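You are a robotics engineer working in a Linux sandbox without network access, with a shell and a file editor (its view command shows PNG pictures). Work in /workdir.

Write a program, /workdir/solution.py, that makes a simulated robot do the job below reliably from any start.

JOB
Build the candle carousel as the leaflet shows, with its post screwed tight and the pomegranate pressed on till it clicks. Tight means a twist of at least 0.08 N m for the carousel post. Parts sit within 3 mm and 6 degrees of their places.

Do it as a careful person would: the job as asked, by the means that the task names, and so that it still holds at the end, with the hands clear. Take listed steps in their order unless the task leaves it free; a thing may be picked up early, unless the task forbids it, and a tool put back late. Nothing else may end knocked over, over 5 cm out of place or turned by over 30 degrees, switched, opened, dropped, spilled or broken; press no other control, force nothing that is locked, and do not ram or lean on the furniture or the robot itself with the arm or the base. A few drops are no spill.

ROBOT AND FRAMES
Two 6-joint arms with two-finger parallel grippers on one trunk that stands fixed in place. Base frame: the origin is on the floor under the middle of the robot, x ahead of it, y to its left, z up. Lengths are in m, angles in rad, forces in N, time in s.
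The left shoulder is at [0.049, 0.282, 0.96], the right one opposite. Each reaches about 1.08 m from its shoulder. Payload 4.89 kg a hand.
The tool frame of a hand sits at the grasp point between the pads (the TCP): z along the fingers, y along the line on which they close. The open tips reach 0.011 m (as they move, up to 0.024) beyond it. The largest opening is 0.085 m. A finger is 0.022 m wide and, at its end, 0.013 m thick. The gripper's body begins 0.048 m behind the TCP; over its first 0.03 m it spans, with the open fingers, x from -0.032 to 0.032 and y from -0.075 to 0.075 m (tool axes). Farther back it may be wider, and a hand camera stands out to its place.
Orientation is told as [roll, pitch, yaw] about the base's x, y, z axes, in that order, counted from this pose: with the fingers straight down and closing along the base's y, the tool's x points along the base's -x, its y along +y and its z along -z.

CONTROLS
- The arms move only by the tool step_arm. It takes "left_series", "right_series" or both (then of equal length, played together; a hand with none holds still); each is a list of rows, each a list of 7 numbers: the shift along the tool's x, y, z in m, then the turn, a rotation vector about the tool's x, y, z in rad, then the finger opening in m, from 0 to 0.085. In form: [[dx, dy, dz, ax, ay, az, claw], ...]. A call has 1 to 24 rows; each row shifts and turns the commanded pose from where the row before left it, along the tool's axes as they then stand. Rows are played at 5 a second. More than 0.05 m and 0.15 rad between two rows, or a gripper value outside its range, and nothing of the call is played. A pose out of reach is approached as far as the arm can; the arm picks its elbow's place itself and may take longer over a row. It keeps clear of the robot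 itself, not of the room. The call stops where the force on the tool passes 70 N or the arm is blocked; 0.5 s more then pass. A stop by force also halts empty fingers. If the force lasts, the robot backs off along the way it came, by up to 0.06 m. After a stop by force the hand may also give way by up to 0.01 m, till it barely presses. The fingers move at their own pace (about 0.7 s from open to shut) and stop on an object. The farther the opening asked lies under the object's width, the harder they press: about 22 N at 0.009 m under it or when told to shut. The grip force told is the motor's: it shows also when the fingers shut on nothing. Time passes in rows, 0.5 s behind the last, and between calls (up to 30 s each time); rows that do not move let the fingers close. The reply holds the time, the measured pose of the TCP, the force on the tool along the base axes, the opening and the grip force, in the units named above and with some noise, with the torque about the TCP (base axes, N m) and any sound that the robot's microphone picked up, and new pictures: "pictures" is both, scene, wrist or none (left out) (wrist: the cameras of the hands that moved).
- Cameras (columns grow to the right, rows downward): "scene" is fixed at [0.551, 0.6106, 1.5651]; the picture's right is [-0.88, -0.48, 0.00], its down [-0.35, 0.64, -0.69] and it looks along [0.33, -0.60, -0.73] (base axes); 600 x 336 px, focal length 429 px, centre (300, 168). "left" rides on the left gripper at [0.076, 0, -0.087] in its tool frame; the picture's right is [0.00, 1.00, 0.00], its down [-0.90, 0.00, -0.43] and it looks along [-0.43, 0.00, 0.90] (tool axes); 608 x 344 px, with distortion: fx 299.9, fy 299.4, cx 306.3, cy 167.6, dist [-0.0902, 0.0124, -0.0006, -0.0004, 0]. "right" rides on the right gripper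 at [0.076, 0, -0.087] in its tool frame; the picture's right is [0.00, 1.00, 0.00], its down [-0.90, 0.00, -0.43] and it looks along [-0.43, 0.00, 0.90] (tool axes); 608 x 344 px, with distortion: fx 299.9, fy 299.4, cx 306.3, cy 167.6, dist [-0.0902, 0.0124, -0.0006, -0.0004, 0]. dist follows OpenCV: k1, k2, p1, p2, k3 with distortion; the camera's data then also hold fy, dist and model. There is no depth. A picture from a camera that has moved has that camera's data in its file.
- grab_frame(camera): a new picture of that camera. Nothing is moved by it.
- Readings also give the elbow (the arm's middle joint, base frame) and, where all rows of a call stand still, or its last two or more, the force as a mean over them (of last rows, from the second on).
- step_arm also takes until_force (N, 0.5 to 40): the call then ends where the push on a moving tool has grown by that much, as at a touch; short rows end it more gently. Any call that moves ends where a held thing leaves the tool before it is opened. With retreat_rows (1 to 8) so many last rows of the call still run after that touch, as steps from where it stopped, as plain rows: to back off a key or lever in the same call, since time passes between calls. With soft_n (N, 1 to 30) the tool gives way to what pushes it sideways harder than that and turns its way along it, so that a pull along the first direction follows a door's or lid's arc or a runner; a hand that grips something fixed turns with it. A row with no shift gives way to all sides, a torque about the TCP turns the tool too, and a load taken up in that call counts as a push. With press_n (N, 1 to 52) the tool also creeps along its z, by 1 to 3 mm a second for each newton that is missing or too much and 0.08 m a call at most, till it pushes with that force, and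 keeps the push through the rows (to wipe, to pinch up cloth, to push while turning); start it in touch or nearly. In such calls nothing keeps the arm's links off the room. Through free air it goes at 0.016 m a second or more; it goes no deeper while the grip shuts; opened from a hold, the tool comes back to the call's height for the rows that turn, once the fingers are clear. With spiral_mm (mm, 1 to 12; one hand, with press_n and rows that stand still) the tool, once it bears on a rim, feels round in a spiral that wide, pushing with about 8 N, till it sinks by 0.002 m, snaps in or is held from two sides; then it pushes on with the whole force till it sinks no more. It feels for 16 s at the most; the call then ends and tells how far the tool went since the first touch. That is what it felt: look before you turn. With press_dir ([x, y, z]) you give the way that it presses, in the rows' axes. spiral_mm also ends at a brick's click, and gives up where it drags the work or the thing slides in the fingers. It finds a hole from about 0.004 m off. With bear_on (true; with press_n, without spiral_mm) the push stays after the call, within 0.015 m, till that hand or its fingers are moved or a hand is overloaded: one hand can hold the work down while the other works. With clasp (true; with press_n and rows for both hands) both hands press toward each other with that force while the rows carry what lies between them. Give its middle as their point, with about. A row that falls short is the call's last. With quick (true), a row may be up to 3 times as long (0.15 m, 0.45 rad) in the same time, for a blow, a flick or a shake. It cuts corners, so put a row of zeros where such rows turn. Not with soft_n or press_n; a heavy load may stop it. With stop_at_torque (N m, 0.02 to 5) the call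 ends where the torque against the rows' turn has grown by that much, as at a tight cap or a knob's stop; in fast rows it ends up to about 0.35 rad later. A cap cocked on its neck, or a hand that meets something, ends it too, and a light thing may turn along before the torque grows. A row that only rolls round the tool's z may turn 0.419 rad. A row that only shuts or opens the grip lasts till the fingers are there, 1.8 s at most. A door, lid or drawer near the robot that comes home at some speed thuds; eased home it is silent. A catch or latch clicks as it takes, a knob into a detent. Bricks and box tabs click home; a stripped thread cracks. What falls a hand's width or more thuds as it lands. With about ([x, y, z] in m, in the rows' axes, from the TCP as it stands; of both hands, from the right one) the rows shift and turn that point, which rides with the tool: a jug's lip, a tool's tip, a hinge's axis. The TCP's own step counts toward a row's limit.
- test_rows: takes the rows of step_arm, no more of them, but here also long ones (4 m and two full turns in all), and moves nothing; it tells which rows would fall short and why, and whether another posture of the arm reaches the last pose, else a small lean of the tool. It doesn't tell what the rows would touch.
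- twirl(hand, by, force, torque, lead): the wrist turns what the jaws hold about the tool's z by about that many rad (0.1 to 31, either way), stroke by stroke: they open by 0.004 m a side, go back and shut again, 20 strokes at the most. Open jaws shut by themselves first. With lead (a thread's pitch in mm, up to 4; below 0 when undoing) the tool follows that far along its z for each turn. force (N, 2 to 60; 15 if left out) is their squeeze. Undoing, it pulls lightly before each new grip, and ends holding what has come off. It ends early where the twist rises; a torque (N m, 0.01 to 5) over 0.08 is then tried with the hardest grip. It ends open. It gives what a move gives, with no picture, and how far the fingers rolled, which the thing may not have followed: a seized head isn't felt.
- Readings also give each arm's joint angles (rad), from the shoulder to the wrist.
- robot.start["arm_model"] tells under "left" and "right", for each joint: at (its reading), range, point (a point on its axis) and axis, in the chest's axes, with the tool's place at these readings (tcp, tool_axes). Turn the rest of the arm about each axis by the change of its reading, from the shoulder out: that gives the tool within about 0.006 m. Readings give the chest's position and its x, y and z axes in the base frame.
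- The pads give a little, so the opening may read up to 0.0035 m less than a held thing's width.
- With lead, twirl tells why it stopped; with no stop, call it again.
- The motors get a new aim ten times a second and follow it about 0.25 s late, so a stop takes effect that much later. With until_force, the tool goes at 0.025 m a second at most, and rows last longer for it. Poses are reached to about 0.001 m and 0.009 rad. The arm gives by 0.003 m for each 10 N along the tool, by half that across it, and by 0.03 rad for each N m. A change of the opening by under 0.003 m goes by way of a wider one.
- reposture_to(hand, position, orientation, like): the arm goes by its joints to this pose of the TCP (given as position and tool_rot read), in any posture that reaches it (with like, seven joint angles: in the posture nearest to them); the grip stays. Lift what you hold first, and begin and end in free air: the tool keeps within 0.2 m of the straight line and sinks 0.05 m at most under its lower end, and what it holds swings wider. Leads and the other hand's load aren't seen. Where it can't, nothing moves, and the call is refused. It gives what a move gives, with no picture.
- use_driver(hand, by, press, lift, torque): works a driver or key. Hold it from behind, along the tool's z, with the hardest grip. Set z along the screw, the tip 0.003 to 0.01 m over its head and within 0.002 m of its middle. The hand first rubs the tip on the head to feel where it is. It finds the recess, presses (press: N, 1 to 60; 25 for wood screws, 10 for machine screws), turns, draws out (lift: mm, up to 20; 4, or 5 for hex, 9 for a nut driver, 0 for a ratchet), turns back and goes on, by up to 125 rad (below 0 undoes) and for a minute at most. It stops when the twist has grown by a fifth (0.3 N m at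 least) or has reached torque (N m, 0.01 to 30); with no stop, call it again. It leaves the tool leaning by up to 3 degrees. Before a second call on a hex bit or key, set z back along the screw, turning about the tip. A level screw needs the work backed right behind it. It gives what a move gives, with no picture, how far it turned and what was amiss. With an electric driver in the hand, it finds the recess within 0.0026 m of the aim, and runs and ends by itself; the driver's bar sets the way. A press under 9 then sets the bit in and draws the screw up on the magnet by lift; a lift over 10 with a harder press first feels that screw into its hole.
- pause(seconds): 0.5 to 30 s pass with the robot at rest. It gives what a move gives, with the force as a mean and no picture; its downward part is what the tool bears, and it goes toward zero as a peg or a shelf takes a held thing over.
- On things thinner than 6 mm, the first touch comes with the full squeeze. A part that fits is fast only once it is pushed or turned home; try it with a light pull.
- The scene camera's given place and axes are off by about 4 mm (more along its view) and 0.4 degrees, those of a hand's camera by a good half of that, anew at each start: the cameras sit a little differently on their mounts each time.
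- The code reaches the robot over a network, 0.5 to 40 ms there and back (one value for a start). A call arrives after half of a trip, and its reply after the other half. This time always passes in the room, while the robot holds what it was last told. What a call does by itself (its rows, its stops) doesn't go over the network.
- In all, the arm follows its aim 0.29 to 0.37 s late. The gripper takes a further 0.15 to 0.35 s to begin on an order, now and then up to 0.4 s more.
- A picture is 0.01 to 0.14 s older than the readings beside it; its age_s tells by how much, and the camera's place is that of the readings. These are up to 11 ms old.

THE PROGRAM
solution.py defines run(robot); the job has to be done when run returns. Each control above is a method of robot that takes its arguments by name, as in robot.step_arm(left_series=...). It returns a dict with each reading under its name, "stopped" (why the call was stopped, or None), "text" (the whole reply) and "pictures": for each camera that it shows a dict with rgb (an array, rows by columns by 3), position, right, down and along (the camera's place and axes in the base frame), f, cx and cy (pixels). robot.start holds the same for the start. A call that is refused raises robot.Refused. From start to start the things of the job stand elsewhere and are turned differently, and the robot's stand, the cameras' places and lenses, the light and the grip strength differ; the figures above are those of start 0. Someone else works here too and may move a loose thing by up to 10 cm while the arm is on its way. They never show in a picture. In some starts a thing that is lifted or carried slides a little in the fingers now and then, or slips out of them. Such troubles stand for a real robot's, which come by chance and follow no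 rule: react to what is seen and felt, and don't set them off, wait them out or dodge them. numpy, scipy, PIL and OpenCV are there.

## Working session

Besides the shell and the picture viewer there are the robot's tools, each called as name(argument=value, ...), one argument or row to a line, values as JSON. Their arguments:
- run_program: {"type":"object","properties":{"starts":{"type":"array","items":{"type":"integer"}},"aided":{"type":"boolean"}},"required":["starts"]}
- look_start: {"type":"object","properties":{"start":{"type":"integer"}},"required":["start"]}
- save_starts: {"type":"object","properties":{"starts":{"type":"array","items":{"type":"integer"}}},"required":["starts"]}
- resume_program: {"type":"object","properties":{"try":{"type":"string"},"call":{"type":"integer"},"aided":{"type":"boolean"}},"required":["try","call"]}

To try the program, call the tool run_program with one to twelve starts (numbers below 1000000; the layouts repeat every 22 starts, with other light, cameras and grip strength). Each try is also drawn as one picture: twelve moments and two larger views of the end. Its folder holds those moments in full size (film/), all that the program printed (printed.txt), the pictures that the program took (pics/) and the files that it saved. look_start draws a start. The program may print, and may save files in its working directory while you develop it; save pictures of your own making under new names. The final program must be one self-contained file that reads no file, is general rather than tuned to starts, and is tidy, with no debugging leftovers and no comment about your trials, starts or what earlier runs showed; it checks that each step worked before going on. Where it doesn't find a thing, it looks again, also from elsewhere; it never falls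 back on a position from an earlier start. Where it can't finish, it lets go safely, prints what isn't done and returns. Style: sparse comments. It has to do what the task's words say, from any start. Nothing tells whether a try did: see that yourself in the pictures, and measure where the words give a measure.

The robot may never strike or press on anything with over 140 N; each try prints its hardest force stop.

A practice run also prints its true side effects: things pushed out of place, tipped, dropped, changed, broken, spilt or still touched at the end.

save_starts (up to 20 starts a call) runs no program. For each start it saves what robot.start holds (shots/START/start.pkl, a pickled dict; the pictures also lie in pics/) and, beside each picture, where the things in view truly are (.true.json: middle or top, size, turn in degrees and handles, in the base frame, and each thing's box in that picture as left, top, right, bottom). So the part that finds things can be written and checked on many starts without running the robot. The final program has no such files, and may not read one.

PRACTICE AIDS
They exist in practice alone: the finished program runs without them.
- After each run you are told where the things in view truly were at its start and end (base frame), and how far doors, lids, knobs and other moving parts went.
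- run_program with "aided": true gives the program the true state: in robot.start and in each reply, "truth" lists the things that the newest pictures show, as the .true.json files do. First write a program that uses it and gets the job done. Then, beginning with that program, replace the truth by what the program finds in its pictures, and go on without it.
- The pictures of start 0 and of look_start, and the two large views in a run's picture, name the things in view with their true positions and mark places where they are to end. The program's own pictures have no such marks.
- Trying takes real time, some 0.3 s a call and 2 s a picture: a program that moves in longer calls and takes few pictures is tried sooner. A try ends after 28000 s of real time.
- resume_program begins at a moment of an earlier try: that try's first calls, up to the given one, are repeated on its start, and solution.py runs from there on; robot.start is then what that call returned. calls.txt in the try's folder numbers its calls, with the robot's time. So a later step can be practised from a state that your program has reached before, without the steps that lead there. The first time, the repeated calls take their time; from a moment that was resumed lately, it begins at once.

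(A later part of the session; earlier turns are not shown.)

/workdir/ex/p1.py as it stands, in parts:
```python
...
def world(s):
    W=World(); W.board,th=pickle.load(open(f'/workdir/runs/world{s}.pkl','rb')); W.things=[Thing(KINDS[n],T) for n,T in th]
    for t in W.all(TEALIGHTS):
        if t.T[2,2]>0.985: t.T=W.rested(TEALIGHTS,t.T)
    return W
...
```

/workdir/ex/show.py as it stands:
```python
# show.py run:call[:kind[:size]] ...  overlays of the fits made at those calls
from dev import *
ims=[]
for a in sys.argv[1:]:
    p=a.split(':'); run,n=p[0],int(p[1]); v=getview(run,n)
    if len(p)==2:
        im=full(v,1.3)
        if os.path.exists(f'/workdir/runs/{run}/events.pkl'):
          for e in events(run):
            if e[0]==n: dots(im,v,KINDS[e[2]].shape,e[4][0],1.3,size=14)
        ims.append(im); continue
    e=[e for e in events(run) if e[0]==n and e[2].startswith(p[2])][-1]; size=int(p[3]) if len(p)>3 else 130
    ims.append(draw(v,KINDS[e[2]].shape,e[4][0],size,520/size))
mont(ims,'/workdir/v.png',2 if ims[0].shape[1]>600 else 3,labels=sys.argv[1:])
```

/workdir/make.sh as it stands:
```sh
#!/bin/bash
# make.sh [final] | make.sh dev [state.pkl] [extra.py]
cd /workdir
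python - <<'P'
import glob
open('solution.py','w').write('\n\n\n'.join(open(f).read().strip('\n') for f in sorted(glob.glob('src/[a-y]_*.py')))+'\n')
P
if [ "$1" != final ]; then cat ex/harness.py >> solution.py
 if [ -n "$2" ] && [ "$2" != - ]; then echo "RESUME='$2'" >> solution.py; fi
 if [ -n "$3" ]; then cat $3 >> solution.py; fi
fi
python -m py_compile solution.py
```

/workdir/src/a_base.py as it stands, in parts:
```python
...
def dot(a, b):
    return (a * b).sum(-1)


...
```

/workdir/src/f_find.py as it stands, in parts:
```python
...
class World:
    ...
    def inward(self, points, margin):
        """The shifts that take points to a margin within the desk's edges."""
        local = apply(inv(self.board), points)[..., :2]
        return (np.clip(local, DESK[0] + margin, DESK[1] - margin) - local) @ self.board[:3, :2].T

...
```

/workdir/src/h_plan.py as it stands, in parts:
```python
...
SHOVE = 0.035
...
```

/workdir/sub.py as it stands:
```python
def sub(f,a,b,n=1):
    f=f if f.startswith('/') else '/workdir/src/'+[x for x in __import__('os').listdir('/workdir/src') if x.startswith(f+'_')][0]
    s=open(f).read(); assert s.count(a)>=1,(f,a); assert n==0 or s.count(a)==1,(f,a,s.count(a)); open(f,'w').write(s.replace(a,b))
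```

run_program(
  starts=[54,8,11],
)

```text
start 54: the program ran to its end; ended at 906 s after 292 calls; force stops 0; side effects: none; picture: runs/030_start54/film.png
truly, at the start (base frame, m): red tealight middle [0.725, 0.336, 0.751], turned 46.0 degrees; red tealight middle [0.664, 0.32, 0.751], turned 92.0 degrees; red tealight middle [0.996, -0.199, 0.742], turned 15.0 degrees; red tealight middle [0.926, -0.176, 0.751], turned 52.0 degrees; slotted wooden hub middle [0.68, 0.155, 0.748], turned 15.0 degrees; melon vane middle [0.68, 0.246, 0.759], turned 90.0 degrees; melon vane middle [0.909, 0.296, 0.748], turned 164.0 degrees; melon vane middle [0.81, 0.246, 0.759], turned 90.0 degrees; melon vane middle [0.639, -0.185, 0.747], turned 98.0 degrees; melon vane middle [0.703, -0.299, 0.743], turned 103.0 degrees; melon vane middle [0.808, -0.114, 0.748], turned 132.0 degrees; carousel post middle [0.895, 0.03, 0.817], turned 0.0 degrees; pomegranate finial middle [0.868, -0.273, 0.765], turned -84.0 degrees; marble carousel foot middle [0.73, 0.03, 0.753], turned -90.0 degrees; carousel board middle [0.785, 0.03, 0.746], turned -90.0 degrees
truly, at the end (base frame, m): red tealight middle [0.693, 0.066, 0.769], turned 54.0 degrees; red tealight middle [0.767, 0.065, 0.769], turned 45.0 degrees; red tealight middle [0.765, -0.007, 0.769], turned 98.0 degrees; red tealight middle [0.692, -0.005, 0.769], turned 88.0 degrees; slotted wooden hub middle [0.729, 0.03, 0.891], turned 48.0 degrees; melon vane middle [0.763, 0.069, 0.903], turned 48.0 degrees; melon vane middle [0.713, 0.079, 0.903], turned 108.0 degrees; melon vane middle [0.745, -0.019, 0.903], turned -72.0 degrees; melon vane middle [0.695, -0.008, 0.903], turned -131.0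 degrees; melon vane middle [0.78, 0.02, 0.903], turned -12.0 degrees; melon vane middle [0.679, 0.041, 0.903], turned 168.0 degrees; carousel post middle [0.729, 0.03, 0.835], turned 5.0 degrees; pomegranate finial middle [0.729, 0.03, 0.929], turned 86.0 degrees
[39] no grip suited a tealight
[113] no grip suited a hub
[137] no grip suited a vane
[144] no grip suited a vane
[151] no grip suited a vane
[259] no grip suited a pomegranate
[292] The carousel is built.
[292] cpu 172 s, time 906.3

start 8: the program ran to its end; ended at 933 s after 332 calls; force stops 0; side effects: none; picture: runs/030_start8/film.png
truly, at the start (base frame, m): red tealight middle [0.734, 0.163, 0.751], turned 44.0 degrees; red tealight middle [0.848, 0.293, 0.751], turned -47.0 degrees; red tealight middle [0.82, -0.091, 0.751], turned 168.0 degrees; red tealight middle [0.739, -0.091, 0.751], turned 102.0 degrees; slotted wooden hub middle [0.88, 0.166, 0.748], turned 178.0 degrees; melon vane middle [0.873, 0.377, 0.744], turned 96.0 degrees; melon vane middle [0.745, 0.246, 0.759], turned 90.0 degrees; melon vane middle [0.73, 0.338, 0.748], turned 163.0 degrees; melon vane middle [0.641, -0.164, 0.748], turned -83.0 degrees; melon vane middle [0.757, -0.283, 0.748], turned 154.0 degrees; melon vane middle [0.81, -0.186, 0.759], turned -90.0 degrees; carousel post middle [0.895, 0.03, 0.817], turned 0.0 degrees; pomegranate finial middle [0.981, -0.313, 0.756], turned -129.0 degrees; marble carousel foot middle [0.73, 0.03, 0.753], turned -90.0 degrees; carousel board middle [0.785, 0.03, 0.746], turned -90.0 degrees
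truly, at the end (base frame, m): red tealight middle [0.766, 0.065, 0.769], turned 108.0 degrees; red tealight middle [0.766, -0.007, 0.769], turned -60.0 degrees; red tealight middle [0.693, -0.006, 0.769], turned -163.0 degrees; red tealight middle [0.693, 0.067, 0.769], turned 139.0 degrees; slotted wooden hub middle [0.729, 0.031, 0.891], turned -166.0 degrees; melon vane middle [0.78, 0.041, 0.903], turned 12.0 degrees; melon vane middle [0.744, 0.08, 0.903], turned 74.0 degrees; melon vane middle [0.694, 0.068, 0.903], turned 134.0 degrees; melon vane middle [0.679, 0.018, 0.903], turned -166.0 degrees; melon vane middle [0.715, -0.019, 0.903], turned -106.0 degrees; melon vane middle [0.765, -0.007, 0.903], turned -46.0 degrees; carousel post middle [0.729, 0.03, 0.835], turned 5.0 degrees; pomegranate finial middle [0.729, 0.03, 0.929], turned -102.0 degrees
[47] no grip suited a tealight
[135] no grip suited a hub
[159] no grip suited a vane
[166] no grip suited a vane
[172] no grip suited a vane
[300] no grip suited a pomegranate
[308] a pomegranate slipped out of the fingers
[332] The carousel is built.
[332] cpu 175 s, time 932.9

start 11: the program ran to its end; ended at 982 s after 310 calls; force stops 0; side effects: carousel vane5 on the floor; picture: runs/030_start11/film.png
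truly, at the start (base frame, m): red tealight middle [0.798, 0.35, 0.751], turned 86.0 degrees; red tealight middle [0.742, 0.353, 0.751], turned -79.0 degrees; red tealight middle [0.874, -0.319, 0.751], turned 114.0 degrees; red tealight middle [1.04, -0.264, 0.742], turned -74.0 degrees; slotted wooden hub middle [0.966, 0.311, 0.744], turned -6.0 degrees; melon vane middle [0.654, 0.347, 0.743], turned 1.0 degrees; melon vane middle [0.878, 0.396, 0.743], turned -166.0 degrees; melon vane middle [0.855, 0.22, 0.748], turned 56.0 degrees; melon vane middle [0.635, -0.211, 0.748], turned -98.0 degrees; melon vane middle [0.786, -0.234, 0.748], turned 144.0 degrees; melon vane middle [0.61, -0.102, 0.742], turned 56.0 degrees; carousel post middle [0.895, 0.03, 0.817], turned 0.0 degrees; pomegranate finial middle [0.815, -0.083, 0.765], turned -177.0 degrees; marble carousel foot middle [0.73, 0.03, 0.753], turned -90.0 degrees; carousel board middle [0.785, 0.03, 0.746], turned -90.0 degrees
truly, at the end (base frame, m): red tealight middle [0.766, 0.067, 0.769], turned 85.0 degrees; red tealight middle [0.766, -0.005, 0.769], turned -78.0 degrees; red tealight middle [0.694, 0.066, 0.769], turned 39.0 degrees; red tealight middle [0.694, -0.006, 0.769], turned -81.0 degrees; slotted wooden hub middle [0.73, 0.031, 0.891], turned -6.0 degrees; melon vane middle [0.71, 0.078, 0.903], turned 114.0 degrees; melon vane middle [0.7, -0.011, 0.903], turned -126.0 degrees; melon vane middle [0.679, 0.036, 0.903], turned 174.0 degrees; melon vane middle [0.75, -0.017, 0.903], turned -66.0 degrees; melon vane middle [0.761, 0.072, 0.903], turned 54.0 degrees; melon vane middle [0.638, -0.023, 0.009], turned 4.0 degrees; carousel post middle [0.73, 0.03, 0.835], turned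 3.0 degrees; pomegranate finial middle [0.815, -0.083, 0.765], turned -177.0 degrees
[41] no grip suited a tealight
[112] no grip suited a hub
[134] no grip suited a vane
[141] no grip suited a vane
[147] no grip suited a vane
[288] no vane was found
[309] no vane was found
[310] Not done: vane, pomegranate.
[310] cpu 183 s, time 981.8
```

```bash
cd /workdir; awk -F'[][]' '$2>=126' runs/030_start11/notes.txt | grep -v "load\|track" | cut -c1-150 | head -70; echo; grep -h -A4 SHOVE runs/030_start{54,8}/notes.txt | grep -v take | cut -c1-120
```

```text
[126]   insert hub True calls 3 end mm [-0.2  0.1  0.1] deg [-0.   0.1  0.3]
[128]   sits hub True 0.95 n 155 mm [ 0.2 -0.4 -0.8] deg [-0.5 -0.4 -0. ]
[128] SHOVE vane [0.654 0.347 0.743] tilt 23
[130]   refit vane True offset 2.0 tilt 23
[134]   refit vane False offset 0.0 tilt 23
[134]   found vane [0.653 0.356 0.743] tilt 23 merit 0.98
[134] PRINT no grip suited a vane
[134] SHOVE vane [ 0.635 -0.212  0.748] tilt 27
[137]   refit vane True offset 0.7 tilt 27
[141]   refit vane False offset 0.0 tilt 27
[141]   found vane [ 0.636 -0.218  0.749] tilt 27 merit 1.01
[141] PRINT no grip suited a vane
[141] SHOVE vane [ 0.61  -0.102  0.742] tilt 43
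[143]   refit vane True offset 1.7 tilt 43
[146] heard: thud, thud
[147]   refit vane False offset 0.0 tilt 43
[147] PRINT no grip suited a vane
[147] look_around ['vane'] 1
[173] take vane [0.856 0.22  0.748] tilt 26 left set 0 grip 38 pitch 0 skew 0.4 lean 12
[174]   refit vane True offset 1.4 tilt 27
[188]   insert vane True calls 6 end mm [-0.1 -0.3 -0.7] deg [ 0.2 -0.1  0.1]
[190]   sits vane True 0.89 n 261 mm [ 1.2 -0.6 -0.8] deg [-1.3  0.4  0.3]
[190] take vane [ 0.636 -0.218  0.749] tilt 27 right set 0 grip 44 pitch 15 skew 0.0 lean 23
[192]   refit vane True offset 1.2 tilt 28
[207]   insert vane True calls 6 end mm [-0.   0.5 -0. ] deg [ 0.   0.1 -0.1]
[209]   sits vane True 0.96 n 252 mm [ 0.8 -2.1 -0.5] deg [-0.5  0.7 -2.2]
[209] take vane [ 0.786 -0.234  0.748] tilt 27 right set 0 grip 44 pitch 15 skew 0.0 lean 23
[210]   refit vane True offset 1.8 tilt 28
[224]   insert vane True calls 6 end mm [ 0.   0.1 -0.4] deg [ 0.2  0.2 -0.2]
[226]   sits vane True 0.96 n 261 mm [ 0.7 -1.7 -0.6] deg [-1.3  0.5 -1.8]
[226] take vane [0.653 0.356 0.743] tilt 23 left set 0 grip 36 pitch 0 skew 0.0 lean 23
[229]   refit vane True offset 1.3 tilt 24
[247]   insert vane True calls 6 end mm [ 0.1  0.4 -1. ] deg [-0.2  0.1  0.3]
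[249]   sits vane True 0.90 n 262 mm [ 0.5 -2.7 -0.7] deg [-0.3 -0.5 -2.3]
[249] take vane [0.878 0.396 0.743] tilt 24 left set 0 grip 36 pitch 0 skew 0.0 lean 24
[250]   refit vane True offset 1.2 tilt 25
[265]   insert vane True calls 6 end mm [-0.5  0.4 -1.5] deg [0.1 0.2 0.1]
[267]   sits vane True 0.89 n 261 mm [ 1.1  0.1 -0.5] deg [-1.9  0.1 -0.1]
[267] look_around ['vane'] 0
[288] PRINT no vane was found
[288] look_around ['vane'] 0
[309] PRINT no vane was found
[310] PRINT Not done: vane, pomegranate.
[310] PRINT cpu 183 s, time 981.8

[33] SHOVE tealight [0.725 0.336 0.747] tilt 0
[35]   refit tealight True offset 0.3 tilt 0
[39]   refit tealight False offset 0.0 tilt 0
[39]   found tealight [0.736 0.365 0.747] tilt 0 merit 0.97
[39] PRINT no grip suited a tealight
--
[106] SHOVE hub [0.68  0.155 0.748] tilt 0
[109]   refit hub True offset 0.2 tilt 0
[113]   refit hub True offset 9.7 tilt 0
[113] PRINT no grip suited a hub
--
[130] SHOVE vane [ 0.703 -0.299  0.743] tilt 25
[133]   refit vane True offset 1.3 tilt 25
[137]   refit vane False offset 0.0 tilt 25
[137]   found vane [ 0.701 -0.301  0.743] tilt 24 merit 1.08
[137] PRINT no grip suited a vane
[137] SHOVE vane [ 0.639 -0.184  0.747] tilt 47
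[139]   refit vane True offset 1.3 tilt 47
[144]   refit vane False offset 0.0 tilt 47
[144]   found vane [ 0.646 -0.195  0.748] tilt 47 merit 0.93
[144] PRINT no grip suited a vane
[144] SHOVE vane [ 0.646 -0.195  0.748] tilt 47
[146]   refit vane True offset 1.6 tilt 46
[151]   refit vane False offset 0.0 tilt 46
[151]   found vane [ 0.638 -0.217  0.747] tilt 45 merit 1.05
[151] PRINT no grip suited a vane
--
[252] SHOVE pomegranate [ 0.868 -0.273  0.765] tilt 0
[254]   refit pomegranate True offset 0.2 tilt 0
[259]   refit pomegranate False offset 0.0 tilt 0
[259]   found pomegranate [ 0.855 -0.314  0.751] tilt 77 merit 0.80
[259] PRINT no grip suited a pomegranate
--
[41] SHOVE tealight [0.849 0.293 0.747] tilt 0
[43]   refit tealight True offset 0.4 tilt 0
[47]   refit tealight True offset 11.0 tilt 0
[47] PRINT no grip suited a tealight
--
[129] SHOVE hub [0.88  0.166 0.748] tilt 0
[131]   refit hub True offset 0.2 tilt 0
[135]   refit hub True offset 5.1 tilt 0
[135] PRINT no grip suited a hub
--
[152] SHOVE vane [ 0.757 -0.284  0.749] tilt 28
[155]   refit vane True offset 1.6 tilt 27
[159]   refit vane False offset 0.0 tilt 27
[159]   found vane [ 0.75  -0.295  0.749] tilt 27 merit 1.19
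[159] PRINT no grip suited a vane
[159] SHOVE vane [0.873 0.377 0.744] tilt 31
[162]   refit vane True offset 1.4 tilt 32
[166]   refit vane False offset 0.0 tilt 32
[166]   found vane [0.877 0.37  0.743] tilt 29 merit 1.01
[166] PRINT no grip suited a vane
[166] SHOVE vane [0.877 0.37  0.743] tilt 29
[168]   refit vane True offset 2.0 tilt 29
[172]   refit vane True offset 6.6 tilt 31
[172] PRINT no grip suited a vane
--
[291] SHOVE pomegranate [ 0.981 -0.313  0.756] tilt 0
[296]   refit pomegranate True offset 0.4 tilt 0
[300]   refit pomegranate False offset 0.0 tilt 0
[300]   found pomegranate [ 1.003 -0.321  0.742] tilt 77 merit 1.27
[300] PRINT no grip suited a pomegranate
```

```bash
cd /workdir; for a in "54 36 39" "54 110 113" "54 134 137" "54 141 144" "8 156 159" "8 163 166" "11 131 134" "11 138 141" "11 144 147"; do set -- $a; echo "== $1"; awk -v a=$2 -v b=$3 '$1>=a && $1<=b' runs/030_start$1/moves.txt | cut -c1-150; done; cd ex; timeout 60 python show.py 030_start11:143 030_start11:144 030_start11:147 030_start54:134 030_start54:137 030_start11:138 && echo ok
```

```text
== 54
36 step_arm left 13 {'pictures': 'wrist'} t 234.6 [0.7023, 0.3048, 0.828] F [0.2, -0.1, 0.2] w 0.0 
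37 step_arm left 12 {'until_force': 3} t 237.8 [0.7035, 0.3054, 0.772] F [-0.2, -1.2, 0.2] w 0.0 
38 step_arm left 11 {'until_force': 4} t 240.7 [0.7327, 0.3349, 0.7724] F [1.0, -0.6, -0.2] w 0.0 
39 step_arm left 7 {'pictures': 'wrist'} t 242.8 [0.7319, 0.3339, 0.8277] F [0.3, 0.1, 0.3] w 0.0 
== 54
110 step_arm left 14 {'pictures': 'wrist'} t 421.9 [0.6438, 0.164, 0.83] F [-0.4, -0.5, 0.4] w 0.0 
111 step_arm left 12 {'until_force': 3} t 425.1 [0.6379, 0.1611, 0.7746] F [-0.4, -0.3, -0.7] w 0.0 
112 step_arm left 11 {'until_force': 4} t 428.0 [0.6788, 0.1616, 0.7754] F [-0.2, 0.4, -0.2] w 0.0 
113 step_arm left 7 {'pictures': 'wrist'} t 430.1 [0.6856, 0.1647, 0.8298] F [-1.0, 0.5, 0.0] w 0.0 
== 54
134 step_arm right 17 {'pictures': 'wrist'} t 487.1 [0.701, -0.2811, 0.8289] F [-0.2, 0.0, 0.4] w 0.0 
135 step_arm right 12 {'until_force': 3} t 490.4 [0.7018, -0.2811, 0.7735] F [0.6, -0.7, 0.1] w 0.0 
136 step_arm right 11 {'until_force': 4} t 493.2 [0.7223, -0.3173, 0.773] F [-0.1, 0.7, 0.0] w 0.0 
137 step_arm right 7 {'pictures': 'wrist'} t 495.3 [0.7213, -0.3172, 0.8282] F [-0.5, 0.6, 0.3] w 0.0 
== 54
141 step_arm right 17 {'pictures': 'wrist'} t 517.0 [0.581, -0.1969, 0.8087] F [0.2, -0.4, 0.4] w 0.0 
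142 step_arm right 11 {'until_force': 3} t 520.0 [0.6131, -0.1784, 0.7696] F [-0.3, 0.4, 0.3] w 0.0 
143 step_arm right 11 {'until_force': 4} t 522.9 [0.6126, -0.2201, 0.7694] F [-0.6, -0.7, 0.0] w 0.0 
144 step_arm right 7 {'pictures': 'wrist'} t 524.9 [0.582, -0.2402, 0.8094] F [-0.4, 0.1, 0.8] w 0.0 
== 8
156 step_arm right 8 {'pictures': 'wrist'} t 509.8 [0.7823, -0.2787, 0.8301] F [0.3, 0.0, 0.0] w 0.0 
157 step_arm right 12 {'until_force': 3} t 512.9 [0.7766, -0.2652, 0.7755] F [0.2, -0.6, 0.4] w 0.0 
158 step_arm right 11 {'until_force': 4} t 514.9 [0.7616, -0.2744, 0.7756] F [-0.6, 0.6, 0.1] w 0.0 stopped in row 7 (right hand): the force on the to
159 step_arm right 7 {'pictures': 'wrist'} t 516.9 [0.7643, -0.2882, 0.8283] F [-0.1, -0.2, -0.3] w 0.0 
== 8
163 step_arm left 9 {'pictures': 'wrist'} t 533.6 [0.8487, 0.3891, 0.8297] F [-0.1, 0.1, 0.4] w 0.0 
164 step_arm left 11 {'until_force': 3} t 536.6 [0.8502, 0.3871, 0.775] F [1.0, 0.0, 1.1] w 0.0 
165 step_arm left 11 {'until_force': 4} t 539.5 [0.8908, 0.386, 0.7743] F [0.7, -0.1, 0.0] w 0.0 
166 step_arm left 7 {'pictures': 'wrist'} t 541.5 [0.8909, 0.3879, 0.8309] F [-0.7, 0.1, -1.2] w 0.0 
== 11
131 step_arm left 6 {'pictures': 'wrist'} t 485.5 [0.6566, 0.3374, 0.8297] F [-0.6, 0.8, -0.1] w 0.0001 
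132 step_arm left 12 {'until_force': 3} t 488.8 [0.6504, 0.3338, 0.7742] F [-0.6, 0.4, -0.6] w 0.0001 
133 step_arm left 11 {'until_force': 4} t 490.4 [0.6501, 0.3451, 0.7746] F [1.1, -0.2, 0.3] w 0.0001 stopped in row 5 (left hand): the force on the to
134 step_arm left 7 {'pictures': 'wrist'} t 492.4 [0.6567, 0.3481, 0.8294] F [0.0, -0.1, -0.5] w 0.0001 
== 11
138 step_arm right 7 {'pictures': 'wrist'} t 516.0 [0.6147, -0.1899, 0.8211] F [0.8, -0.6, 1.3] w 0.0001 
139 step_arm right 11 {'until_force': 3} t 519.0 [0.6247, -0.1665, 0.7716] F [-0.2, 0.0, -0.5] w 0.0001 
140 step_arm right 11 {'until_force': 4} t 521.2 [0.6243, -0.1883, 0.7718] F [0.2, 0.3, -0.5] w 0.0001 stopped in row 8 (right hand): the force on the
141 step_arm right 7 {'pictures': 'wrist'} t 523.2 [0.6145, -0.2102, 0.8209] F [-0.3, 0.2, 0.1] w 0.0001 
== 11
144 step_arm right 7 {'pictures': 'wrist'} t 541.0 [0.617, -0.1411, 0.8214] F [0.2, -0.5, 0.6] w 0.0001 
145 step_arm right 11 {'until_force': 3} t 544.0 [0.6167, -0.1388, 0.7661] F [-0.8, -0.9, -0.1] w 0.0001 
146 step_arm right 11 {'until_force': 4} t 546.8 [0.617, -0.0988, 0.7657] F [-0.2, -0.6, -0.5] w 0.0001  heard: thud, thud
147 step_arm right 7 {'pictures': 'wrist'} t 548.9 [0.6175, -0.1003, 0.8208] F [-0.8, 0.2, 0.4] w 0.0001 
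ok
```

View /workdir/v.png

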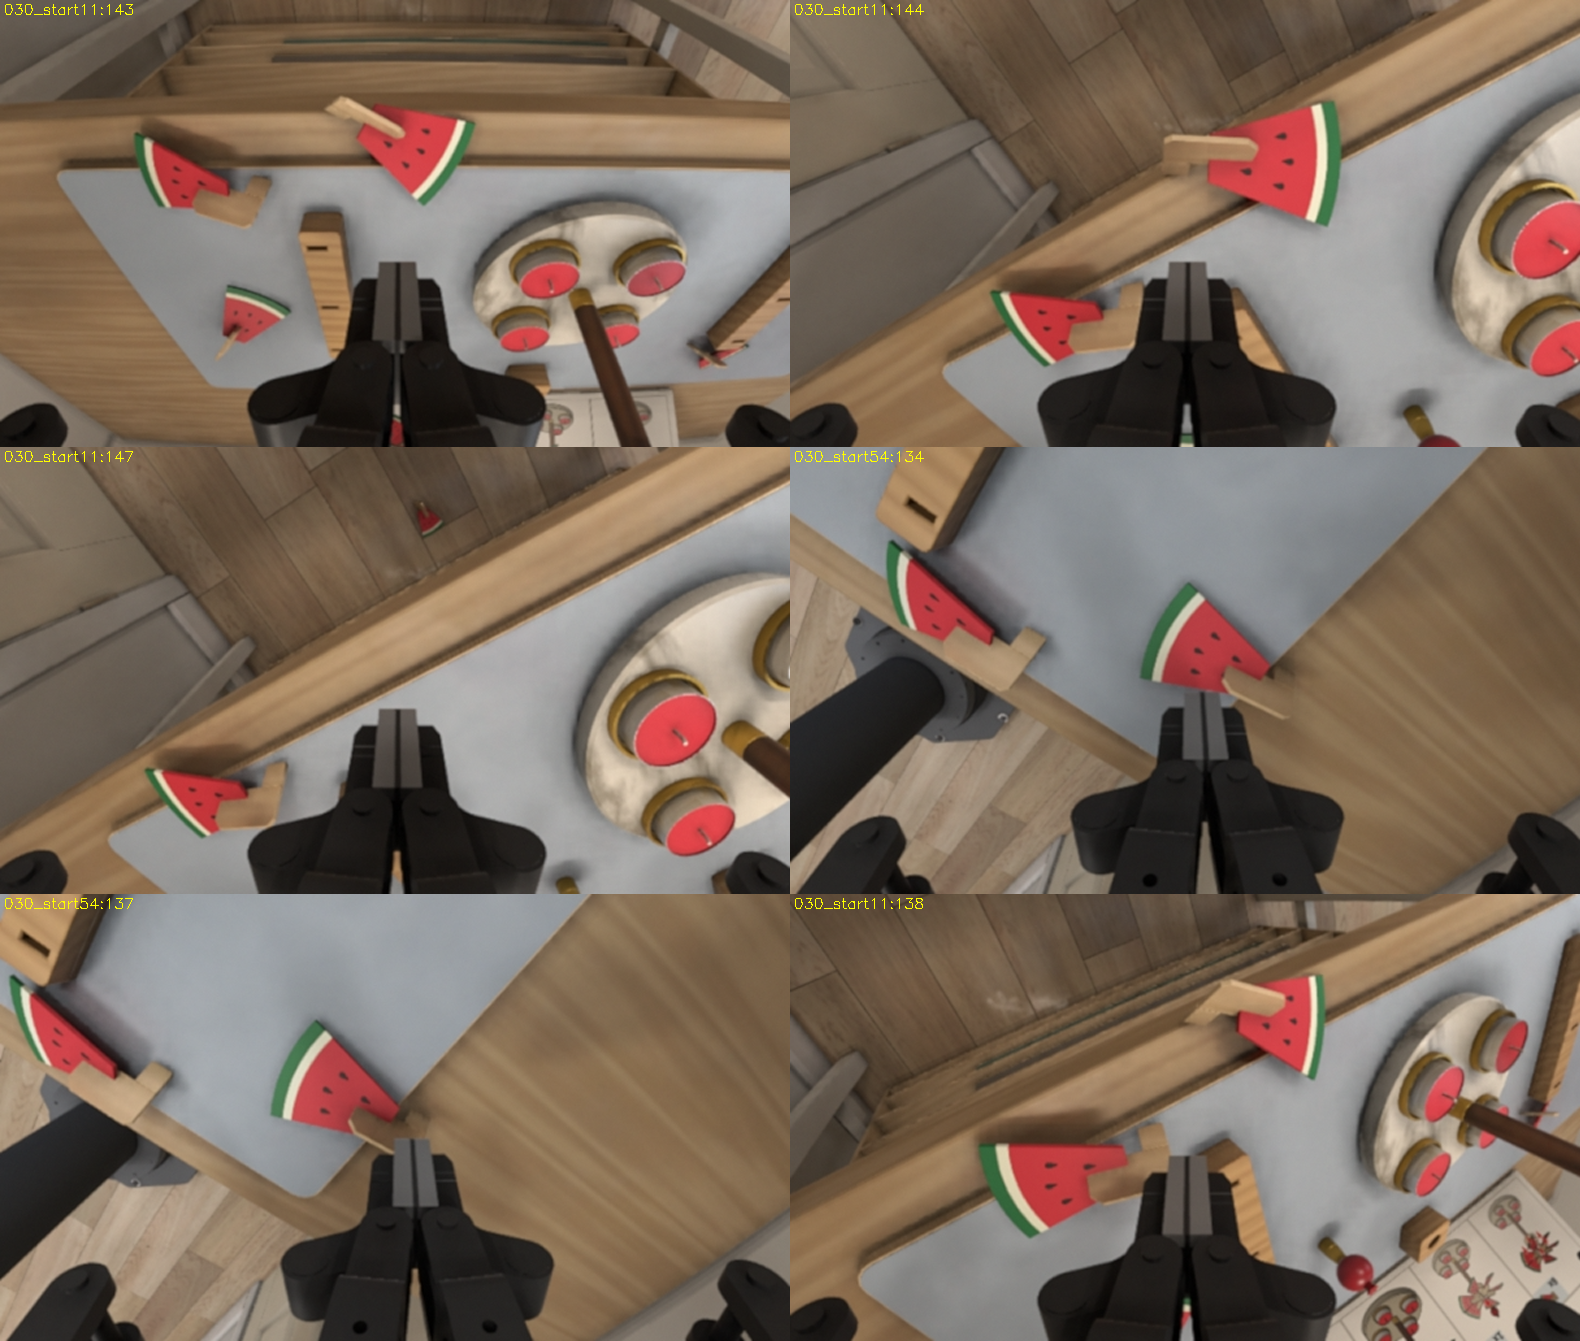

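```bash
cd /workdir; python - <<'E'
from sub import sub
sub('h','''        free = (room.min((0, 2)) > -0.003) & (dot(world.inward(thing.centre + SHOVE * ways, 0.06), ways) > -0.001)
''','''        ends = thing.centre + SHOVE * ways
        safe = (dot(world.inward(ends, 0.07), ways) > -0.001) & ~world.inward(ends, 0.045).any(1)
        free = safe & (room.min((0, 2)) > -0.003)
''')
E
./make.sh dev -
```

```text
(no output)
```

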